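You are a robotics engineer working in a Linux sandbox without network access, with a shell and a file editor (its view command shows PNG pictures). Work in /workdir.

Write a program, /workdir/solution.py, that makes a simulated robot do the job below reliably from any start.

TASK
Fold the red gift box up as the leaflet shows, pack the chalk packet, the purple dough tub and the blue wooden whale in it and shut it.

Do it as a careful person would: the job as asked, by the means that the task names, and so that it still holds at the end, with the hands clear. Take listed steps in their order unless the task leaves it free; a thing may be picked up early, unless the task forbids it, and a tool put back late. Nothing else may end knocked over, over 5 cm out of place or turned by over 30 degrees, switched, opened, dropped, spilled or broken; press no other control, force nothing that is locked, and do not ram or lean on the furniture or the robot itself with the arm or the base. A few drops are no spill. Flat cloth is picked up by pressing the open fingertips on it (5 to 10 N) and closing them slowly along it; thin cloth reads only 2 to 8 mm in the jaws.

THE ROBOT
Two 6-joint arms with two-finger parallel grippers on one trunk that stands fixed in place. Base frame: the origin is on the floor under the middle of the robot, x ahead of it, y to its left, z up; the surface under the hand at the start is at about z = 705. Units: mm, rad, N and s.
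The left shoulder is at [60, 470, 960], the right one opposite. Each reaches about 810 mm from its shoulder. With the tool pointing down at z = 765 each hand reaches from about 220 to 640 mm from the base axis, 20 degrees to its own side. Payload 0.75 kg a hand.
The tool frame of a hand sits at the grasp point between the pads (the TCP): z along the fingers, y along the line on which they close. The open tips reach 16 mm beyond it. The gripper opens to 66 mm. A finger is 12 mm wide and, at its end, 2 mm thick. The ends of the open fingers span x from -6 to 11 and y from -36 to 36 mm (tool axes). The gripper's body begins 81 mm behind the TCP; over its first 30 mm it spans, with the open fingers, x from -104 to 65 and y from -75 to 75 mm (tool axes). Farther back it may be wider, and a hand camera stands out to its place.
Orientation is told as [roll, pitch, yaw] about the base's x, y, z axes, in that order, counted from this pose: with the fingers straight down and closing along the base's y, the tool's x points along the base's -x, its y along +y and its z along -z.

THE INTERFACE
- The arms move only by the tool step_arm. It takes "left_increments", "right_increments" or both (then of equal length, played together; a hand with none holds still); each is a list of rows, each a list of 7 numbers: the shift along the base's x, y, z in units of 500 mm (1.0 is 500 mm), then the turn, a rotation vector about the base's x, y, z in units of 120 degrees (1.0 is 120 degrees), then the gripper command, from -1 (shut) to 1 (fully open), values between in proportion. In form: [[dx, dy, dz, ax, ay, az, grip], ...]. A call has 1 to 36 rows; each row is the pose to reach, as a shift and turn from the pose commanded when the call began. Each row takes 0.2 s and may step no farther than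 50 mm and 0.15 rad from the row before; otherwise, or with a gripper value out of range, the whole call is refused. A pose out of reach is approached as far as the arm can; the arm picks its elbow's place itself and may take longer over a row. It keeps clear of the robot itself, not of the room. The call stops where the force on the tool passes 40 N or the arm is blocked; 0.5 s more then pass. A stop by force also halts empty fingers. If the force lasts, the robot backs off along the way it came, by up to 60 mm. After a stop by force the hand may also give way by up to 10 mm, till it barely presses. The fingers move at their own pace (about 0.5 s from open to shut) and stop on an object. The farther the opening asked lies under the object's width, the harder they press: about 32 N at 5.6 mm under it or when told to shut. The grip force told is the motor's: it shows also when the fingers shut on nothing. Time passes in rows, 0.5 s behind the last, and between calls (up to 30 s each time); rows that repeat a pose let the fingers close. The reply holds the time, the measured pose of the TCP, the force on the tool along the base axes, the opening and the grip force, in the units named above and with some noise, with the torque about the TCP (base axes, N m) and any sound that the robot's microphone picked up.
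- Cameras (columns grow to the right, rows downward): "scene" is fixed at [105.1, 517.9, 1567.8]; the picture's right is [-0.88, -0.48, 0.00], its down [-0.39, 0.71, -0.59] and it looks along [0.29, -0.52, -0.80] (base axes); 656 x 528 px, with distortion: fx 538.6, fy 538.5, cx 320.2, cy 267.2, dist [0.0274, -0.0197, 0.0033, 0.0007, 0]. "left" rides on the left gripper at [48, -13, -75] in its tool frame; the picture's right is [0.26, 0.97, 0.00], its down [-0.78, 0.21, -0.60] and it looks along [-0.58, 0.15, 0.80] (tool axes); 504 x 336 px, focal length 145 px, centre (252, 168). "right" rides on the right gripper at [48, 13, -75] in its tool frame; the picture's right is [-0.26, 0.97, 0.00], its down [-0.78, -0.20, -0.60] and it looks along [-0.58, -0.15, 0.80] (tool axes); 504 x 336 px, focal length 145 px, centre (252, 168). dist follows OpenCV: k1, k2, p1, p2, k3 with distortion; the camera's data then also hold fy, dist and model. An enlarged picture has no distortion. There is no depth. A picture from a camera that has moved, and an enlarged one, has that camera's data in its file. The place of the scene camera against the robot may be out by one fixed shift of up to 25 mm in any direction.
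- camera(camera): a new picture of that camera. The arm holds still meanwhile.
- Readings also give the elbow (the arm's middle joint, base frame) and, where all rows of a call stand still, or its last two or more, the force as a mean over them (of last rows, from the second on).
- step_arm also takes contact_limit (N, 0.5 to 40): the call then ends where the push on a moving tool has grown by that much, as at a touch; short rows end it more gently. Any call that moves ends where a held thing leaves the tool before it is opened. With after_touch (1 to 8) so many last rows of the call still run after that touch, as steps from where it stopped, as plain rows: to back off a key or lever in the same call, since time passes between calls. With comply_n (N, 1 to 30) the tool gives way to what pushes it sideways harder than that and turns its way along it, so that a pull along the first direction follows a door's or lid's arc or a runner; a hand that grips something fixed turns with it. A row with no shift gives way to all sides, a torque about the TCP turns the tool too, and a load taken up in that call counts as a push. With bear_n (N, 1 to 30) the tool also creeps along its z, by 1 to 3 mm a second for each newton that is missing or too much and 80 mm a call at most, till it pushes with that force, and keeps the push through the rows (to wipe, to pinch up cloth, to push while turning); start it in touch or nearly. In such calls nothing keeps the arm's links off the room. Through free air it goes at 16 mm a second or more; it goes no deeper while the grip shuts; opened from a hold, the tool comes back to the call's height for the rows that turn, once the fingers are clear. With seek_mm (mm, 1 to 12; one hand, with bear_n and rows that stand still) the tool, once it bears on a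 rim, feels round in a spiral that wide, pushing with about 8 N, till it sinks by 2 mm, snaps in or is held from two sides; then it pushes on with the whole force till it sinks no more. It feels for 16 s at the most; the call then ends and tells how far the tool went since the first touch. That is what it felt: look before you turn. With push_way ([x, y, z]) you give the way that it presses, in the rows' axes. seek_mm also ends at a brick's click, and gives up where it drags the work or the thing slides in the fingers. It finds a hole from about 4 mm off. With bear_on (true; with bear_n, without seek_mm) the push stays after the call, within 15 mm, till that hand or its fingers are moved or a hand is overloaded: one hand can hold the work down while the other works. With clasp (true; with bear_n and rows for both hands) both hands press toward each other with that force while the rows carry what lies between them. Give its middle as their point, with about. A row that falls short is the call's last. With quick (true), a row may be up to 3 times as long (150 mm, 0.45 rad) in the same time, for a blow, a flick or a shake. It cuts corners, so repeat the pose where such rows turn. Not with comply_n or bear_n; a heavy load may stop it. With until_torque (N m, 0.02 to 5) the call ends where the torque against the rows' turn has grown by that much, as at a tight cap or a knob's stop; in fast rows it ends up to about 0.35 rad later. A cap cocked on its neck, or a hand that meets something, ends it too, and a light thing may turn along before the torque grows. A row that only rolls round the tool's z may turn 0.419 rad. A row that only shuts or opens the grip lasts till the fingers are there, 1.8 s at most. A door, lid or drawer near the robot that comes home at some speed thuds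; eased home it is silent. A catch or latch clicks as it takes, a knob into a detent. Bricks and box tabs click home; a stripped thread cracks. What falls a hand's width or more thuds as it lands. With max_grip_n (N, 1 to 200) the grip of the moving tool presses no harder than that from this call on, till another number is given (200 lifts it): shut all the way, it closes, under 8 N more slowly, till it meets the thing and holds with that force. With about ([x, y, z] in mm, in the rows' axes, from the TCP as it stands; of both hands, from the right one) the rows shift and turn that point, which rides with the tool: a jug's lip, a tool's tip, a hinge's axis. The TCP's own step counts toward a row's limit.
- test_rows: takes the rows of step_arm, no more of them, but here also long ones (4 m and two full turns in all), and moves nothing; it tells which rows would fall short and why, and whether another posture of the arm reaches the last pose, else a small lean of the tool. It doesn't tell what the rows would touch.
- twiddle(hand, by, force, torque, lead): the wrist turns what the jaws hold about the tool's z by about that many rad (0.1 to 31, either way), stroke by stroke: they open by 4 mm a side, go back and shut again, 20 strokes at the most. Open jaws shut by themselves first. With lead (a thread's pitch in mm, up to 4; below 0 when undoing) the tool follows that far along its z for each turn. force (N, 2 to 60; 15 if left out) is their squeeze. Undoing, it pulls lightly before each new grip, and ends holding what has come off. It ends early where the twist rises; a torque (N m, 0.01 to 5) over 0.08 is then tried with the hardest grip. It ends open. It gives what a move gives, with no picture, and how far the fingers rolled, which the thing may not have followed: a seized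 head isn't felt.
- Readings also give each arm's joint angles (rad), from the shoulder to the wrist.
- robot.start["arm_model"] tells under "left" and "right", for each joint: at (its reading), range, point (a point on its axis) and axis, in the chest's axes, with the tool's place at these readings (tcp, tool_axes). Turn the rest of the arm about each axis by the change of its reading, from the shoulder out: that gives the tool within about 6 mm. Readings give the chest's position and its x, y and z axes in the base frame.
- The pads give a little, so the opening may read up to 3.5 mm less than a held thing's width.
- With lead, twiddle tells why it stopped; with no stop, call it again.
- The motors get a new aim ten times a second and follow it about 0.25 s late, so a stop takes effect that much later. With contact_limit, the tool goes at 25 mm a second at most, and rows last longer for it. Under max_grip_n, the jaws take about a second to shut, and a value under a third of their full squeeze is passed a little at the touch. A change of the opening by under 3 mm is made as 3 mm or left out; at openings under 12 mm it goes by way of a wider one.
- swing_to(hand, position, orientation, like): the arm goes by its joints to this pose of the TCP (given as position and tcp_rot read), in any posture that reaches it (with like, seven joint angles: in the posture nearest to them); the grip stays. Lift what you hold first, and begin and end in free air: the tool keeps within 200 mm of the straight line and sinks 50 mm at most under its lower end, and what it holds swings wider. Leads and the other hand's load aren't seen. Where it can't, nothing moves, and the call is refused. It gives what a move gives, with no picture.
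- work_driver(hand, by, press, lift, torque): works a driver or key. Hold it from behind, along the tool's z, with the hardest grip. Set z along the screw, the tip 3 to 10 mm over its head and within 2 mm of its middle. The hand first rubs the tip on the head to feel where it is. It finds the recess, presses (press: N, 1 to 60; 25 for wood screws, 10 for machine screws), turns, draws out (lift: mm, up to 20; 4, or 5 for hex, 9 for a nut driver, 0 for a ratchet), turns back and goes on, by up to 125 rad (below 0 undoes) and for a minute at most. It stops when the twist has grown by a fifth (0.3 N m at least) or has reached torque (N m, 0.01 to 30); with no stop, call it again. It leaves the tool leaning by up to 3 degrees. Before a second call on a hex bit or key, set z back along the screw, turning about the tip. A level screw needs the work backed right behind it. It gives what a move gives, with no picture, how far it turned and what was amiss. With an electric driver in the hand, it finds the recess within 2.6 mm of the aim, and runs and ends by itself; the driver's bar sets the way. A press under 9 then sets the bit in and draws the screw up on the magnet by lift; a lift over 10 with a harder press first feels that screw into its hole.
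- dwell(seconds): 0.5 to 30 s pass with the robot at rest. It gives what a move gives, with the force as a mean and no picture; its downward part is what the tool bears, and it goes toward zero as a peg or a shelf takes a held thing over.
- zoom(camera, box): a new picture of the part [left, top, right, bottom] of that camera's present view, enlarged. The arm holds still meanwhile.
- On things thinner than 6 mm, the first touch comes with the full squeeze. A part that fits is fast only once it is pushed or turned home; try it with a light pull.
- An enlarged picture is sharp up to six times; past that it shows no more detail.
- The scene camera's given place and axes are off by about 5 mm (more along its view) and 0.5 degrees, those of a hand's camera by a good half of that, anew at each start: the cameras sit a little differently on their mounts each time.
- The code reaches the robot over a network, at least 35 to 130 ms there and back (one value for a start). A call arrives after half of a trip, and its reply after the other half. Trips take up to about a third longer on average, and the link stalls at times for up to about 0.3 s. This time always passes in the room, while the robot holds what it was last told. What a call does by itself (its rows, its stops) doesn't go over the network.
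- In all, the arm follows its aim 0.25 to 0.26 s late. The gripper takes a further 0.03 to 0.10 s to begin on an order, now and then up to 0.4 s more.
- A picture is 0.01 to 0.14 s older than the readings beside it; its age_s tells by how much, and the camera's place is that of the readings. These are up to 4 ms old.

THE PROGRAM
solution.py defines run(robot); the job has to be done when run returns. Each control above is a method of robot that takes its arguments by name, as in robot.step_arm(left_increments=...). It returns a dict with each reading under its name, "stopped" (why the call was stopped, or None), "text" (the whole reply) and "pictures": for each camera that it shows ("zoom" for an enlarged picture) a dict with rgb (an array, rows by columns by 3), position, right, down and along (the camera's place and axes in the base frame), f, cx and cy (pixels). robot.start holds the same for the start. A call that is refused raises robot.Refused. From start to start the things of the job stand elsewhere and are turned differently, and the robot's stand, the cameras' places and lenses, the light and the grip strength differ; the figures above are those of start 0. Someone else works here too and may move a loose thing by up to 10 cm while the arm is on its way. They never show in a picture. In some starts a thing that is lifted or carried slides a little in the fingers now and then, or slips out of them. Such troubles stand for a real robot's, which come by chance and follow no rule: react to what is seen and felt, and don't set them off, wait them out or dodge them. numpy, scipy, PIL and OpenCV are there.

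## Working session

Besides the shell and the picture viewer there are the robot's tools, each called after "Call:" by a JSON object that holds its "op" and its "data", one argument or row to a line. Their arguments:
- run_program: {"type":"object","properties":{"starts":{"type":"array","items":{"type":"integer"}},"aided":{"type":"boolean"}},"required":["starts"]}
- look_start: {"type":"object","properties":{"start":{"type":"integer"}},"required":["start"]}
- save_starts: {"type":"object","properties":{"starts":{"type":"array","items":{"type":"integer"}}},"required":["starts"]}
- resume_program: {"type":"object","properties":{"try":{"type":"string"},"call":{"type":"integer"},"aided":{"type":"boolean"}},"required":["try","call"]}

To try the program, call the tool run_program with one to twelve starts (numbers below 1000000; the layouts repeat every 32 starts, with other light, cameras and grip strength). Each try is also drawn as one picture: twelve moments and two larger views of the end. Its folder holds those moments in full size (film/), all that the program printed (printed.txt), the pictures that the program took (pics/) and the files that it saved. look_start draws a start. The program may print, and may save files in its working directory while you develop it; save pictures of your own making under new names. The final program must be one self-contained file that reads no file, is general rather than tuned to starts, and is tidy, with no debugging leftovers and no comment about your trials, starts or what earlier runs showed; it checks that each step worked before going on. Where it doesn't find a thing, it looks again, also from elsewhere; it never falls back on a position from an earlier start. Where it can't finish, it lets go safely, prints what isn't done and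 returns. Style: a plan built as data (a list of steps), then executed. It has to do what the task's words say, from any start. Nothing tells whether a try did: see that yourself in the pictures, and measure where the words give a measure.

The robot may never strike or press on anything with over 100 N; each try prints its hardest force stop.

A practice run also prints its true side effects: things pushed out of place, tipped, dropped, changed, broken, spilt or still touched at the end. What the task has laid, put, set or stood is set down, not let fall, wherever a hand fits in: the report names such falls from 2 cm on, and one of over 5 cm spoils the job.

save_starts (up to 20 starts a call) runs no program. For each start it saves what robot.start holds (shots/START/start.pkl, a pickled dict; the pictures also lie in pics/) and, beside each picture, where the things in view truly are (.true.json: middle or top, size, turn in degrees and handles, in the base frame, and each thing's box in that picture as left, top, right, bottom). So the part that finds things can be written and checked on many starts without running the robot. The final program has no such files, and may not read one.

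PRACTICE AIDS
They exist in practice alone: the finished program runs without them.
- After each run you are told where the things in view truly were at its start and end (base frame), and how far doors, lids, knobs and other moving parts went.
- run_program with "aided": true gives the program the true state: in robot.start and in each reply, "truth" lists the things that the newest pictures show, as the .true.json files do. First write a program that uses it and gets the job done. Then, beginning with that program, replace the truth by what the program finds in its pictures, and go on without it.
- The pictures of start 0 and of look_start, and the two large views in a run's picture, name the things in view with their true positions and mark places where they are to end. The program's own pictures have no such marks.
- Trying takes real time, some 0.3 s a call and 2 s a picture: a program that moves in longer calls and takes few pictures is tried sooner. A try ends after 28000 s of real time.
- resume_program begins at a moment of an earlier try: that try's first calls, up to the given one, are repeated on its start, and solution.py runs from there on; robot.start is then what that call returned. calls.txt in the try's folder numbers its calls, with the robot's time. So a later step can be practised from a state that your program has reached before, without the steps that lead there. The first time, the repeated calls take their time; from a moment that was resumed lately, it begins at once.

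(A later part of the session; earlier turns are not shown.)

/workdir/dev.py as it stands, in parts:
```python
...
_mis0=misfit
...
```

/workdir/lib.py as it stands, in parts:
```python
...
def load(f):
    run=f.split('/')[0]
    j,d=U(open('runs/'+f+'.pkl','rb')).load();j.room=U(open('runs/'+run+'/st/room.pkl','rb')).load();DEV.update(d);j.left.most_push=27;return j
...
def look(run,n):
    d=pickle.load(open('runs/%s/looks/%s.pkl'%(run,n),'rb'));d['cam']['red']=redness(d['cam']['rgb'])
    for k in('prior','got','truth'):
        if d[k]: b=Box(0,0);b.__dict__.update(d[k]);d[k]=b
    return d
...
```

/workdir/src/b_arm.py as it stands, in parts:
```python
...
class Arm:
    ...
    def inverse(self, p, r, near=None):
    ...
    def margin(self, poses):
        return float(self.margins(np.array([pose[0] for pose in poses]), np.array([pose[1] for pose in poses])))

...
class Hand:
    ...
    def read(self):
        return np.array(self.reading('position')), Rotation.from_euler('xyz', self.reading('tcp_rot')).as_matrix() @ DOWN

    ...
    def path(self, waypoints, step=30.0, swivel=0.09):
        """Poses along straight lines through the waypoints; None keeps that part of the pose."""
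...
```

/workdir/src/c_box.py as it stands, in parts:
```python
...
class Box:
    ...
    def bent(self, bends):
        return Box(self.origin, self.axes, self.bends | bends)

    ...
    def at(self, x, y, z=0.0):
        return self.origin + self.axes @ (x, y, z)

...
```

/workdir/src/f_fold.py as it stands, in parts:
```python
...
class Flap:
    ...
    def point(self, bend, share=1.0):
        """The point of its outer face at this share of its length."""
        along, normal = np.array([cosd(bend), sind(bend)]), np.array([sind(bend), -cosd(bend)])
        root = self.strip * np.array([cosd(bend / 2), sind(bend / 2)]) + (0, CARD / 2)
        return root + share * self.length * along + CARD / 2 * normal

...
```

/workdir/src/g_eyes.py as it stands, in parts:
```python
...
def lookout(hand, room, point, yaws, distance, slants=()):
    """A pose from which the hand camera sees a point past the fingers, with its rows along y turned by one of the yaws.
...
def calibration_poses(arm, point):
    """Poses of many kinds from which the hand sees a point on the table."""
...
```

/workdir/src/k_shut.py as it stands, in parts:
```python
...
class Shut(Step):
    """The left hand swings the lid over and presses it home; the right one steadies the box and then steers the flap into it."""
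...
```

Call:
{"op": "resume_program", "data": {
  "try": "156_start158",
  "call": 645,
  "aided": true
}}

```text
start 158: the program ran to its end; ended at 1370 s after 14 calls; force stops 2, the hardest at 47 N; side effects: none; picture: runs/157_start158/film.png
truly, at the start (base frame, mm): red gift box middle [366.0, 238.0, 706.0], turned 145.0 degrees; chalk packet middle [475.0, -177.0, 720.0], turned -83.0 degrees; red gift box inside top [365.0, 237.0, 708.0], turned 145.0 degrees; purple dough tub middle [389.0, -189.0, 725.0], turned -88.0 degrees; blue wooden whale middle [306.0, -177.0, 720.0], turned -96.0 degrees; red gift box back wall middle [308.0, 154.0, 706.0], turned to -0.0 degrees (shut 90.0, open 0.0); red gift box left side middle [462.0, 172.0, 706.0], turned to -0.0 degrees (shut 90.0, open 0.0); red gift box left back ear middle [404.0, 88.0, 706.0], turned to 0.0 degrees (shut 90.0, open 0.0); red gift box front wall middle [424.0, 322.0, 706.0], turned to -0.0 degrees (shut 90.0, open 0.0); tray of presents middle [389.0, -179.0, 712.0], turned -88.0 degrees; red gift box left lid wing middle [338.0, 11.0, 706.0], turned to 0.0 degrees (shut 90.0, open 0.0); red gift box right side middle [269.0, 305.0, 706.0], turned to 0.0 degrees (shut 90.0, open 0.0); red gift box left front ear middle [520.0, 256.0, 706.0], turned to -0.0 degrees (shut 90.0, open 0.0); red gift box lid middle [252.0, 74.0, 706.0], turned to -0.0 degrees (shut 90.0, open 0.0); red gift box right back ear middle [212.0, 221.0, 706.0], turned to 0.0 degrees (shut 90.0, open 0.0); red gift box wall top middle [440.0, 346.0, 706.0], turned to -0.0 degrees (shut 90.0, open 0.0)
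truly, at the end (base frame, mm): red gift box middle [391.0, 298.0, 706.0], turned 176.0 degrees; chalk packet middle [475.0, -178.0, 720.0], turned -83.0 degrees; red gift box inside top [391.0, 297.0, 708.0], turned 176.0 degrees; purple dough tub middle [389.0, -190.0, 725.0], turned -88.0 degrees; blue wooden whale middle [306.0, -177.0, 720.0], turned -96.0 degrees; red gift box inner wall middle [398.0, 390.0, 769.0], turned to 35.2 degrees (shut 90.0, open 0.0); red gift box wall top middle [400.0, 408.0, 748.0], turned to 50.2 degrees (shut 90.0, open 0.0); red gift box right side middle [301.0, 305.0, 732.0], turned to 91.9 degrees (shut 90.0, open 0.0); red gift box right front ear middle [336.0, 377.0, 731.0], turned to 88.5 degrees (shut 90.0, open 0.0); red gift box left front ear middle [460.0, 369.0, 733.0], turned to 85.4 degrees (shut 90.0, open 0.0); red gift box right back ear middle [323.0, 224.0, 731.0], turned to 78.1 degrees (shut 90.0, open 0.0); red gift box front wall middle [399.0, 392.0, 726.0], turned to 48.0 degrees (shut 90.0, open 0.0); glockenspiel mallet middle [512.0, -420.0, 713.0], turned -90.0 degrees; red gift box left side middle [483.0, 291.0, 732.0], turned to 88.1 degrees (shut 90.0, open 0.0); red gift box left back ear middle [450.0, 210.0, 733.0], turned to 69.9 degrees (shut 90.0, open 0.0); sponge middle [535.0, -635.0, 721.0]
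truly, parts that move: red gift box back wall turns from 90 (shut) to 0 (open) degrees: -0 at the start, -1.1 to 2.6 on the way, 0 at the end; red gift box left side turns from 90 (shut) to 0 (open) degrees: -0 at the start, -0 to 149.2 on the way, 88.1 at the end; red gift box left back ear turns from 90 (shut) to 0 (open) degrees: 0 at the start, -32.5 to 131.3 on the way, 69.9 at the end; red gift box front wall turns from 90 (shut) to 0 (open) degrees: -0 at the start, -0.5 to 89.5 on the way, 48 at the end; red gift box left lid wing turns from 90 (shut) to 0 (open) degrees: 0 at the start, 0 to 0.3 on the way, 0.2 at the end; red gift box right side turns from 90 (shut) to 0 (open) degrees: 0 at the start, 0 to 154.5 on the way, 91.9 at the end; red gift box left front ear turns from 90 (shut) to 0 (open) degrees: -0 at the start, -32 to 132.9 on the way, 85.4 at the end; red gift box lid turns from 90 (shut) to 0 (open) degrees: -0 at the start, -0.2 to 0.1 on the way, -0 at the end
```

```bash
cd /workdir; cat runs/157_start158/log.txt | cut -c1-250; ls runs/157_start158/pics; python3 - <<'E'
import glob,cv2,numpy as np,re
fs=sorted(glob.glob('runs/157_start158/pics/*scene.png'))
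ims=[((cv2.imread(f)/255.)**.6*255).astype('u1')[100:480,150:656] for f in fs[-6:]]
cv2.imwrite('o.png',np.vstack([np.hstack(ims[:3]),np.hstack(ims[3:])]))
E
```

```text
   646 sw r 0 tips [373.  58. 827.] goal [ 330. -517. 1004.] q [ 50.  40.   0.  88.  69.  30. -96.] F [-2. -2.  2.] x 0.0  bw=0 l=-0 lf=0 @396,314 y177
   647 st r 7 tips [458.   6. 758.] goal [373.  58. 827.] q [  50.   47.    0.   89.   98.    4. -132.] F [-1. -1.  2.] x 0.0  bw=0 l=-0 lf=0 @396,314 y177
   648 st r 16 tips [343.  89. 731.] goal [379.  62. 778.] q [  54.   55.    0.   83.   96.   32. -126.] F [-0. -2.  1.] x 0.316  bw=0 l=-0 lf=0 @396,314 y177
  call 649 step_arm row 6 (right hand): passed its limit at 47 N  
   649 st r 10 tips [322.  53. 722.] goal [379.  62. 716.] q [  53.   51.    0.   92.   93.   32. -115.] F [-1. -1.  2.] x 0.335 stopped in row 6 (right hand): the force on the tool passed  bw=-0 l=0 lf=1 @393,308 y176
the hand met something on its way down
 MISHAP 649 the hand met something on its way down g65.8,66.0
   650 st r 8 tips [244. -50. 788.] goal [322.  53. 722.] q [ 53.  27.   0. 120.  81.  32. -66.] F [ 2.  2. -3.] x 0.335  bw=0 l=-0 lf=1 @391,298 y176
   651 st r 17 tips [297.  11. 959.] goal [322.  53. 722.] q [ 53.  14.   0. 106.  59.  33. -41.] F [ 0.  0. -1.] x 0.335  bw=0 l=-0 lf=1 @391,298 y176
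   652 sw r 0 tips [ 332. -516. 1004.] goal [322.  53. 836.] q [-10. -14.   0. 114.  -2.  84. -12.] F [ 2.  1. -1.] x 0.0  bw=0 l=-0 lf=1 @391,298 y176
701_zoom.json
701_zoom.png
703_scene.json
703_scene.png
705_scene.json
705_scene.png
707_scene.json
707_scene.png
709_scene.json
709_scene.png
711_scene.json
711_scene.png
713_scene.json
713_scene.png
715_scene.json
715_scene.png
```

View /workdir/o.png

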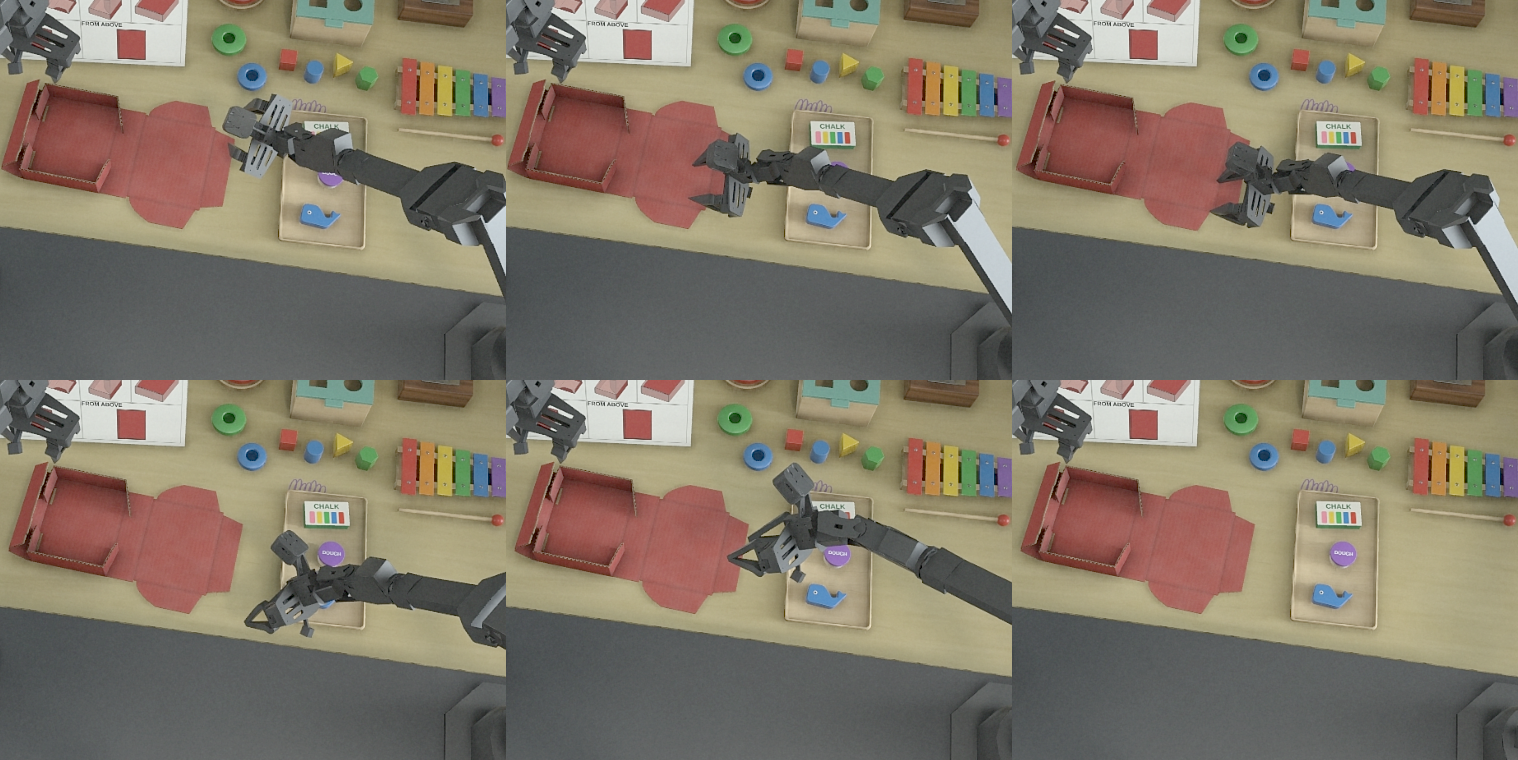

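```bash
cd /workdir; cat > t.py <<'E'
exec(open('lib.py').read())
import glob
np.set_printoptions(precision=0)
for f in('156_start158/st/645','156_start154/st/499'):
    j=load(f);a=j.right.arm
    print(a.friction.T*1000);
    for t,l,s in a.lags: print(l*1000,s*1)
for d in sorted(glob.glob('runs/15[046]_start*')):
    n=max(int(x.split('/')[-1][:-4]) for x in glob.glob(d+'/st/[0-9]*.pkl'))
    j=load(d[5:]+'/st/%d'%n)
    print(d,*[(np.abs(h.arm.friction).max().round(3),max(np.abs(l).max() for _,l,_ in h.arm.lags).round(3)) for h in(j.left,j.right)])
E
python3 t.py | sed 's/np.float64//g'
```

```text
[[  25.   -3.   43.   79. -172.  191.]
 [   0. -184.  572.  164.  278.  -37.]
 [  36.   59.  198.  266.  259.  640.]
 [   0.  126.  161.   -9.    4.    5.]]
[-0. -5.  1. -0. -5.  4.] [1 1 1 0 1 1]
[ -2.  -4. -15.   7.   4.  -8.] [1 1 0 1 0 1]
[  1. -10.   3.  -1.  -8.  -1.] [1 1 0 1 1 1]
[ -1. -12.  -2.   1.  -5.   4.] [1 1 1 1 1 1]
[ 218.  -37.  153. -403.  -53. 1183.] [1 0 0 1 0 1]
[-173.  228. -340.  335.  366. 2459.] [0 0 0 0 0 1]
[-179.  235. -352.  347.  374. 2460.] [0 0 0 0 0 0]
[ 122. -393.  814. -254. -689.  265.] [0 0 0 0 0 0]
[ -325.  -518.  1126.  1004. -1263. -1106.] [0 1 1 1 1 1]
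[[  77.    4.   40. -102. -118.  165.]
 [   0.  -78.  344.   44.   79.  104.]
 [  73.    1.   83.   78.  -78.  752.]
 [   0.  -32.   32.   -5.    6.   12.]]
[  2. -33.   2.  -1.  -5.   3.] [1 1 1 0 1 1]
[ -3.  -7. -10.   6.  -0. -10.] [1 1 0 1 0 1]
[ 1. -7. -4.  2. -3. -5.] [1 0 1 1 1 1]
[ -4.  -5. -22.   2.   8.   1.] [1 1 1 1 1 1]
[ 291. -216.  533. -540. -381. 1582.] [1 0 1 1 0 1]
[  -2. -333.  257.    1. -579. 2848.] [0 0 0 0 0 0]
[  75. -329.  241. -159. -563. 3008.] [1 1 1 1 1 1]
[ 356. -290.  604. -742. -188. 1625.] [1 0 1 0 1 0]
[   97.  -599.  1371.   392. -1087. -1122.] [0 0 0 0 0 1]
runs/150_start100 ((0.018), (0.05)) ((0.017), (0.044))
runs/150_start103 ((0.014), (0.035)) ((0.019), (0.032))
runs/150_start105 ((0.017), (0.038)) ((0.016), (0.042))
runs/150_start124 ((0.017), (0.036)) ((0.016), (0.036))
runs/150_start96 ((0.014), (0.036)) ((0.017), (0.042))
runs/150_start97 ((0.016), (0.038)) ((0.017), (0.043))
runs/154_start131 ((0.014), (0.039)) ((0.018), (0.043))
runs/154_start134 ((0.015), (0.036)) ((0.017), (0.07))
runs/154_start139 ((0.015), (0.037)) ((0.018), (0.047))
runs/154_start140 ((0.016), (0.044)) ((0.016), (0.048))
runs/154_start143 ((0.017), (0.045)) ((0.016), (0.04))
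runs/154_start144 ((0.015), (0.042)) ((0.017), (0.043))
runs/156_start145 ((0.014), (0.037)) ((0.017), (0.047))
runs/156_start147 ((0.014), (0.04)) ((0.017), (0.042))
runs/156_start149 ((0.015), (0.044)) ((0.016), (0.046))
runs/156_start150 ((0.018), (0.04)) ((0.015), (0.043))
runs/156_start152 ((0.015), (0.036)) ((0.016), (0.044))
runs/156_start153 ((0.018), (0.042)) ((0.016), (0.037))
runs/156_start154 ((0.016), (0.036)) ((0.032), (3.008))
runs/156_start155 ((0.017), (0.038)) ((0.013), (0.042))
runs/156_start157 ((0.016), (0.034)) ((0.012), (0.039))
runs/156_start158 ((0.017), (0.032)) ((0.64), (2.46))
```

```bash
cd /workdir; head -12 runs/156_start158/log.txt | cut -c1-420; head -9 runs/156_start154/log.txt | cut -c1-420;  grep -l "out of reach" runs/1[45]*/log.txt; cat > t.py <<'E'
exec(open('lib.py').read())
import glob
np.set_printoptions(precision=0)
for d in sorted(glob.glob('runs/15[046]_start*')):
    n=min(int(x.split('/')[-1][:-4]) for x in glob.glob(d+'/st/[0-9]*.pkl'))
    j=load(d[5:]+'/st/%d'%n)
    end = min((j.box.at(0, y) for y in (-110, 230)), key=lambda point: point[1])
    h=j.right;a=h.arm;a.offsets*=0
    P=[lookout(h,None,end,(90,-90),420)]+calibration_poses(a,end)
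    out=[]
    for p,q in zip(P,P[1:]):
        h.goal=(*p,66);out.append(a.margin([h.goal]+h.path([q])))
    print(d[-8:],end[:2],np.round(np.array(out)*100),np.degrees(a.inverse(*P[0])))
E
python3 t.py
```

```text
  S 38 0.83  369,241/144 [4 3 0] 
  call 55 step_arm None ["right hand out of reach, approached as far as the arm can: row 7 (row 7: the arm would meet the robot's body; short by 7.0 mm and 0.14 rad)"]
  call 58 step_arm None ["right hand out of reach, approached as far as the arm can: row 1 (row 1: the arm would meet the robot's body; short by 7.0 mm and 0.087 rad)"]
  call 62 step_arm None ['right hand out of reach, approached as far as the arm can: row 7 (row 7: joint 2 at its end (1 is at the shoulder); short by 5.0 mm and 0.157 rad)']
  call 63 step_arm None ["right hand out of reach, approached as far as the arm can: row 3 (row 3: the arm would meet the robot's body; short by 4.0 mm and 0.017 rad)"]
  f 68 pdt 260 (array([ 397., -182.]), 0) (array([-8., -7., 15.]), -88, 0)
  f 68 cp 125 (array([ 484., -169.]), 97) (array([-9., -8., 10.]), -83, 0)
  f 68 pdt 125 (array([ 397., -182.]), 0) (array([-8., -7., 15.]), -88, 0)
  f 68 bww 125 (array([ 312., -167.]), 262) (array([ -6., -10.,  10.]), -96, 0)
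== mark 69 0 fold the left side t95
 move [369. 241. 145.] [369. 441. 145.] 11
  l 72 0.98  370,240/144 [5 2 0] 
  S 38 0.81  366,180/139 [-1 -6 -1] 
  call 55 step_arm None ["right hand out of reach, approached as far as the arm can: row 4 (row 4: the arm would meet the robot's body; short by 4.0 mm and 0.07 rad)"]
  call 58 step_arm None ["right hand out of reach, approached as far as the arm can: row 1 (row 1: the arm would meet the robot's body; short by 18.0 mm and 0.122 rad)"]
  call 62 step_arm None ["right hand out of reach, approached as far as the arm can: row 4 (row 4: the arm would meet the robot's body; short by 22.0 mm and 0.087 rad)"]
  call 63 step_arm None ["right hand out of reach, approached as far as the arm can: row 1 (row 1: the arm would meet the robot's body; short by 0.0 mm and 0.14 rad)"]
  call 66 step_arm None ["right hand out of reach, approached as far as the arm can: row 8 (row 8: the arm would meet the robot's body; short by 5.0 mm and 0.087 rad)"]
  call 67 step_arm None ["right hand out of reach, approached as far as the arm can: row 1 (row 1: the arm would meet the robot's body; short by 7.0 mm and 0.122 rad)"]
  f 70 pdt 260 (array([ 394., -225.]), 0) (array([-4., -5., 15.]), -90, 0)
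  f 73 pdt 200 (array([ 396., -226.]), 0) (array([-6., -4., 15.]), -90, 0)
runs/145_start18/log.txt
runs/149_start28/log.txt
runs/156_start147/log.txt
runs/156_start154/log.txt
runs/156_start158/log.txt
start100 [419. 199.] [29. 22. 22. 20. 18.] [ 61.  47.  40.   0.  69. -44.]
start103 [315.   2.] [59. 63. 63. 32. 32. 26. 26.] [ 61.  36.  47.   0.  92. -44.]
start105 [361. -38.] [25. 66. 65. 20. 20. 31. 31.] [ 54.  48.  26.   0. 106. -51.]
start124 [430. 214.] [31. 21. 21. 20. 17.] [ 61.  53.  29.   0.  73. -44.]
_start96 [392. -40.] [56. 61. 60. 28. 28. 22. 22.] [ 51.  38.  44.   0.  93. -53.]
_start97 [383.  54.] [40. 35. 33. 19. 19. 19. 28.] [ 57.  45.  34.   0.  91. -48.]
start131 [345.  88.] [25. 29. 27. 26. 25. 21. 21.] [ 62.  49.  26.   0.  95. -42.]
start134 [513. 147.] [21. 19. 19. 17. 15.] [ 53.  48.  36.   0.  70. -52.]
start139 [375. -70.] [44. 71. 71. 31. 31. 39. 39.] [ 51.  41.  38.   0. 101. -54.]
start140 [419. 163.] [28. 16. 16. 26. 20. 18. 18.] [ 60.  51.  27.   0.  81. -45.]
start143 [402.  35.] [43. 37. 36. 23. 22. 22. 30.] [ 55.  44.  36.   0.  90. -50.]
start144 [355. 117.] [48. 28. 26. 25. 21. 19. 19.] [ 63.  43.  39.   0.  83. -42.]
start145 [381.   8.] [24. 46. 49. 26. 26. 19. 19.] [ 55.  49.  25.   0. 101. -50.]
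start147 [387.  95.] [53. 30. 28. 27. 23. 21. 21.] [ 59.  42.  42.   0.  82. -46.]
start149 [464. 161.] [41. 17. 15. 14. 12.] [ 57.  43.  45.   0.  67. -48.]
start150 [477. 162.] [32. 23. 23. 22. 19.] [ 56.  46.  41.   0.  68. -49.]
start152 [357. 116.] [48. 28. 26. 25. 21. 19. 19.] [ 62.  43.  39.   0.  83. -42.]
start153 [453. -51.] [25. 48. 50. 27. 27. 20. 20.] [ 46.  49.  26.   0. 100. -59.]
start154 [217.   6.] [47. 73. 73. 19. 19. 42. 41.] [ 71.  39.  43.   0.  99. -34.]
start155 [475. 169.] [26. 21. 21. 19. 17.] [ 56.  47.  40.   0.  69. -49.]
start157 [494. 189.] [41. 16. 16. 15.] [ 56.  43.  51.   0.  57. -49.]
start158 [236.  54.] [52. 58. 57. 23. 23. 16. 16.] [ 71.  40.  41.   0.  94. -34.]
```

Call:
{"op": "resume_program", "data": {
  "try": "156_start147",
  "call": 994,
  "aided": true
}}

```text
start 147: the program ran to its end; ended at 2258 s after 67 calls; force stops 0; side effects: none; picture: runs/158_start147/film.png
truly, at the start (base frame, mm): red gift box middle [471.0, 308.0, 706.0], turned 158.0 degrees; chalk packet middle [526.0, -116.0, 720.0], turned -86.0 degrees; red gift box inside top [470.0, 307.0, 708.0], turned 158.0 degrees; purple dough tub middle [440.0, -125.0, 725.0], turned -91.0 degrees; blue wooden whale middle [357.0, -108.0, 720.0], turned -99.0 degrees; red gift box lid flap middle [363.0, 37.0, 706.0], turned to 0.0 degrees (shut 90.0, open 0.0); red gift box front wall middle [509.0, 403.0, 706.0], turned to -0.0 degrees (shut 90.0, open 0.0); red gift box wall top middle [519.0, 430.0, 706.0], turned to -0.0 degrees (shut 90.0, open 0.0); red gift box left side middle [580.0, 265.0, 706.0], turned to 0.0 degrees (shut 90.0, open 0.0); tray of presents middle [440.0, -115.0, 712.0], turned -91.0 degrees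; red gift box left front ear middle [617.0, 360.0, 706.0], turned to -0.0 degrees (shut 90.0, open 0.0); red gift box inner wall middle [530.0, 456.0, 706.0], turned to -0.0 degrees (shut 90.0, open 0.0); red gift box right side middle [362.0, 352.0, 706.0], turned to 0.0 degrees (shut 90.0, open 0.0); red gift box back wall middle [433.0, 213.0, 706.0], turned to -0.0 degrees (shut 90.0, open 0.0); red gift box right front ear middle [400.0, 447.0, 706.0], turned to -0.0 degrees (shut 90.0, open 0.0); red gift box left back ear middle [542.0, 170.0, 706.0], turned to 0.0 degrees (shut 90.0, open 0.0)
truly, at the end (base frame, mm): red gift box middle [418.0, 192.0, 706.0], turned -17.0 degrees; chalk packet middle [386.0, 206.0, 718.0], turned -107.0 degrees; red gift box inside top [418.0, 193.0, 708.0], turned -17.0 degrees; purple dough tub middle [464.0, 226.0, 723.0], turned -18.0 degrees; blue wooden whale middle [440.0, 161.0, 718.0], turned 165.0 degrees; red gift box left lid wing middle [337.0, 222.0, 735.0], turned to 94.3 degrees (shut 90.0, open 0.0); red gift box left side middle [331.0, 219.0, 732.0], turned to 91.0 degrees (shut 90.0, open 0.0); red gift box left back ear middle [380.0, 280.0, 731.0], turned to 89.7 degrees (shut 90.0, open 0.0); red gift box lid middle [420.0, 198.0, 755.0], turned to 94.6 degrees (shut 90.0, open 0.0); red gift box wall top middle [396.0, 122.0, 758.0], turned to 88.3 degrees (shut 90.0, open 0.0); red gift box inner wall middle [397.0, 125.0, 733.0], turned to 90.9 degrees (shut 90.0, open 0.0); red gift box lid flap middle [398.0, 130.0, 731.0], turned to 85.1 degrees (shut 90.0, open 0.0); red gift box front wall middle [395.0, 118.0, 732.0], turned to 89.4 degrees (shut 90.0, open 0.0); red gift box back wall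 middle [441.0, 266.0, 732.0], turned to 87.7 degrees (shut 90.0, open 0.0); red gift box right back ear middle [500.0, 243.0, 732.0], turned to 89.5 degrees (shut 90.0, open 0.0); red gift box right lid wing middle [500.0, 171.0, 735.0], turned to 96.7 degrees (shut 90.0, open 0.0)
truly, parts that move: red gift box lid flap turns from 90 (shut) to 0 (open) degrees: 0 at the start, 0 to 122.5 on the way, 85.1 at the end; red gift box front wall turns from 90 (shut) to 0 (open) degrees: -0 at the start, -0.3 to 90.5 on the way, 89.4 at the end; red gift box wall top turns from 90 (shut) to 0 (open) degrees: -0 at the start, -0.1 to 92.7 on the way, 88.3 at the end; red gift box left side turns from 90 (shut) to 0 (open) degrees: 0 at the start, 0 to 144 on the way, 91 at the end; red gift box left front ear turns from 90 (shut) to 0 (open) degrees: -0 at the start, -21.9 to 129.3 on the way, 89.6 at the end; red gift box inner wall turns from 90 (shut) to 0 (open) degrees: -0 at the start, -0 to 110.6 on the way, 90.9 at the end; red gift box right side turns from 90 (shut) to 0 (open) degrees: 0 at the start, 0 to 148.8 on the way, 89.7 at the end; red gift box back wall turns from 90 (shut) to 0 (open) degrees: -0 at the start, -0.6 to 90.6 on the way, 87.7 at the end
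```

```bash
cd /workdir; cat runs/158_start147/log.txt | cut -c1-230; grep -c "^ inspect" runs/1[45]*/log.txt | grep -v ":[01]$"; grep -h "^ inspect" runs/1[3-5]*/log.txt | grep False | cut -c1-200
```

```text
 move [473. 229.  71.] [413. 169. 341.] 7
  l 998 0.84  476,231/71 [ 5 -1 -1] 
  S 1010 0.94  416,179/-16 [ 4 -2 -1] 
 try (0, -30) ease 1.2
   1011 sw l 0 tips [ 330.  517. 1005.] goal [ 418.  232. 1115.] q [-10. -14.   0. 113.  -0.  84. -13.] F [2. 0. 0.] x 0.0  bw=43 l=8 lf=68 @413,182 y-15
   1012 sw r 0 tips [389.  98. 920.] goal [ 330. -516. 1004.] q [ 66.  39.   0.  66. -25.  37.  32.] F [-1. -3. -0.] x 0.0  bw=43 l=8 lf=68 @413,182 y-15
   1013 st r 5 tips [394.  99. 856.] goal [389.  98. 920.] q [ 65.  43.   0.  71. -31.  27.  39.] F [-0.  0.  1.] x 0.0  bw=43 l=8 lf=68 @413,182 y-15
  l 1015 0.89  416,183/-15 [3 2 0] 
   1016 st r 7 tips [393. 103. 744.] goal [394. 101. 857.] q [ 66.  56.   0.  70. -45.  18.  55.] F [-2. -3.  1.] x 0.007  bw=43 l=8 lf=68 @413,182 y-15
   1017 st r 2 tips [395. 104. 746.] goal [394. 104. 747.] q [ 66.  56.   0.  70. -47.  18.  57.] F [-1. -4.  3.] x 0.008  bw=42 l=8 lf=68 @414,182 y-15
   1018 sw l 0 tips [480. 407. 924.] goal [ 330.  517. 1005.] q [-14.  36.   0.  82.  50. 102.  47.] F [-3. -1. -0.] x 0.0  bw=42 l=8 lf=68 @414,182 y-15
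   1019 st l 6 tips [483. 410. 819.] goal [480. 407. 924.] q [-14.  48.   0.  82.  49.  93.  37.] F [-3. -1.  1.] x 0.0  bw=42 l=8 lf=68 @414,182 y-15
   1020 st l 36 tips [437. 256. 859.] goal [483. 408. 820.] q [  5.  34.   0. 100.  61.  79.  43.] F [ 3.  0. -2.] x 0.004  bw=84 l=12 lf=68 @414,183 y-15
   1021 st l 22 tips [416. 175. 817.] goal [438. 254. 861.] q [ 20.  33.   0. 102.  56.  59.  53.] F [-1.  2.  2.] x 0.004  bw=91 l=55 lf=68 @414,183 y-15
   1022 st r 15 tips [390.  98. 840.] goal [394. 104. 747.] q [ 67.  43.   0.  84. -91.  15.  99.] F [-0. -2.  1.] x 0.019  bw=91 l=56 lf=68 @414,182 y-16
   1023 st l 36 tips [413. 160. 782.] goal [415. 172. 817.] q [ 23.  37.   0. 101.  57.  54.  52.] F [-1.  1.  2.] x 0.004  bw=87 l=83 lf=93 @418,192 y-17
   1023 st r 36 tips [399. 123. 771.] goal [392.  97. 840.] q [ 67.  56.   0.  73. -97.  16. 105.] F [ 1.  3. -3.] x 0.019  bw=87 l=83 lf=93 @418,192 y-17
   1024 st l 1 tips [414. 160. 781.] goal [411. 159. 781.] q [ 23.  37.   0. 101.  57.  54.  53.] F [0. 1. 3.] x 0.004  bw=87 l=84 lf=92 @418,192 y-17
   1024 st r 1 tips [399. 122. 771.] goal [399. 123. 773.] q [ 67.  56.   0.  73. -96.  16. 105.] F [ 2.  2. -3.] x 0.019  bw=87 l=84 lf=92 @418,192 y-17
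   1025 st r 14 tips [388.  85. 856.] goal [399. 122. 773.] q [ 67.  39.   0.  88. -91.  15.  99.] F [ 2.  3. -2.] x 0.019  bw=87 l=84 lf=92 @418,192 y-17
   1026 st l 14 tips [410. 154. 760.] goal [411. 159. 780.] q [30. 37.  0. 99. 40. 46. 70.] F [-2.  2.  1.] x 0.004  bw=88 l=93 lf=87 @418,192 y-17
   1030 st l 14 tips [415. 173. 866.] goal [409. 154. 759.] q [27. 24.  0. 97. 32. 60. 80.] F [ 0. -0. -2.] x 0.004  bw=88 l=95 lf=85 @418,192 y-17
   1031 st r 3 tips [388.  84. 930.] goal [388.  83. 855.] q [ 67.  31.   0.  86. -64.  18.  71.] F [-1.  0. -0.] x 0.019  bw=88 l=95 lf=85 @418,192 y-17
   1032 st r 3 tips [387.  84. 929.] goal [388.  83. 930.] q [ 67.  31.   0.  85. -61.  18.  68.] F [ 0.  1. -1.] x 0.019  bw=88 l=95 lf=85 @418,192 y-17
   1033 sw r 0 tips [ 332. -517. 1004.] goal [388.  83. 930.] q [ -8. -14.   0. 114.  -4.  80. -10.] F [ 2. -0.  0.] x 0.0  bw=88 l=95 lf=85 @418,192 y-17
   1034 st l 3 tips [414. 174. 926.] goal [415. 173. 869.] q [27. 19.  0. 92. 30. 68. 86.] F [ 1.  1. -2.] x 0.004  bw=88 l=95 lf=85 @418,192 y-17
   1035 st l 3 tips [415. 174. 928.] goal [415. 173. 930.] q [27. 19.  0. 92. 30. 68. 86.] F [ 0.  1. -2.] x 0.004  bw=88 l=95 lf=85 @418,192 y-17
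   1036 sw l 0 tips [263. 227. 925.] goal [415. 173. 930.] q [ 74. -16.   0. 144. -61.  45.   9.] F [-0. -2.  0.] x 0.0  bw=88 l=95 lf=85 @418,192 y-17
   1037 st l 3 tips [262. 226. 924.] goal [263. 227. 925.] q [ 74. -16.   0. 144. -62.  45.  10.] F [ 0. -2. -0.] x 0.0  bw=88 l=95 lf=85 @418,192 y-17
 told 0 0.99 bw=88 fw=89 iw=91 lbe=90 llw=94 ls=91 l=95 lf=85 rbe=90 rlw=97 wt=88 @418,192,706 y-17 t0
 inspect 1039 0.99 0.85 0.82 0.18 0.26 0.56 0.52 True bw=88 fw=89 iw=91 lbe=90 llw=94 ls=91 l=95 lf=85 rbe=90 rlw=97 wt=88 @418,192,706 y-17 t0
runs/156_start147/log.txt:2
 inspect 1036 0.68 0.58 0.26 0.22 0.24 0.20 0.25 False bw=49 fw=89 iw=91 lbe=90 lfe=90 llw=94 ls=91 l=44 lf=68 rlw=97 wt=88 @420,192,706 y-17 t0
 inspect 1095 0.36 0.33 0.31 0.34 0.30 0.13 0.44 False fw=89 iw=91 lfe=90 ls=91 l=43 lf=68 rbe=89 rfe=90 rlw=97 rs=92 wt=89 @420,171,706 y-130 t0
```

```bash
cd /workdir; cat > t.py <<'E'
exec(open('lib.py').read())
import time,glob
d=look('156_start147','I1036');cam=d['cam']
for name in('got','prior'):
    b=d[name].bent({'lid flap':75});t=time.time()
    r=sorted((round(_mis0(b.bent({'back wall':w,'lid':l}),cam),3),w,l) for w in range(30,91,6) for l in range(6,92,6))
    print(r[:5],time.time()-t)
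for f in sorted(glob.glob('runs/15[46]*/looks/I*.pkl')):
    d=look(f.split('/')[1],f.split('/')[-1][:-4]);cam=d['cam']
    print(f[5:17],[round(_mis0(d['got'].bent(s),cam),3) for s in Shut.STATES])
E
python3 t.py | sed 's/np.float64//g'
```

```text
[((0.091), 54, 36), ((0.091), 60, 30), ((0.095), 66, 24), ((0.096), 48, 42), ((0.099), 66, 18)] 0.4914216995239258
[((0.096), 48, 42), ((0.097), 54, 36), ((0.099), 42, 48), ((0.1), 66, 18), ((0.101), 72, 12)] 0.49553990364074707
154_start131 [(0.054), (0.057), (0.064), (0.085), (0.102), (0.113), (0.148)]
154_start134 [(0.06), (0.062), (0.069), (0.085), (0.098), (0.117), (0.142)]
154_start139 [(0.054), (0.06), (0.071), (0.094), (0.112), (0.11), (0.151)]
154_start140 [(0.066), (0.068), (0.08), (0.1), (0.118), (0.133), (0.168)]
154_start143 [(0.06), (0.063), (0.07), (0.091), (0.108), (0.125), (0.15)]
154_start144 [(0.083), (0.087), (0.098), (0.114), (0.127), (0.144), (0.162)]
156_start145 [(0.074), (0.078), (0.086), (0.106), (0.123), (0.136), (0.17)]
156_start147 [(0.211), (0.216), (0.221), (0.234), (0.24), (0.226), (0.161)]
156_start147 [(0.182), (0.178), (0.173), (0.161), (0.152), (0.143), (0.188)]
156_start149 [(0.071), (0.076), (0.083), (0.103), (0.115), (0.127), (0.149)]
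156_start150 [(0.064), (0.069), (0.077), (0.097), (0.119), (0.139), (0.134)]
156_start152 [(0.082), (0.086), (0.092), (0.114), (0.13), (0.139), (0.16)]
156_start153 [(0.063), (0.068), (0.072), (0.094), (0.11), (0.121), (0.144)]
156_start154 [(0.062), (0.067), (0.076), (0.089), (0.095), (0.165), (0.188)]
156_start157 [(0.056), (0.06), (0.068), (0.09), (0.101), (0.115), (0.139)]
```

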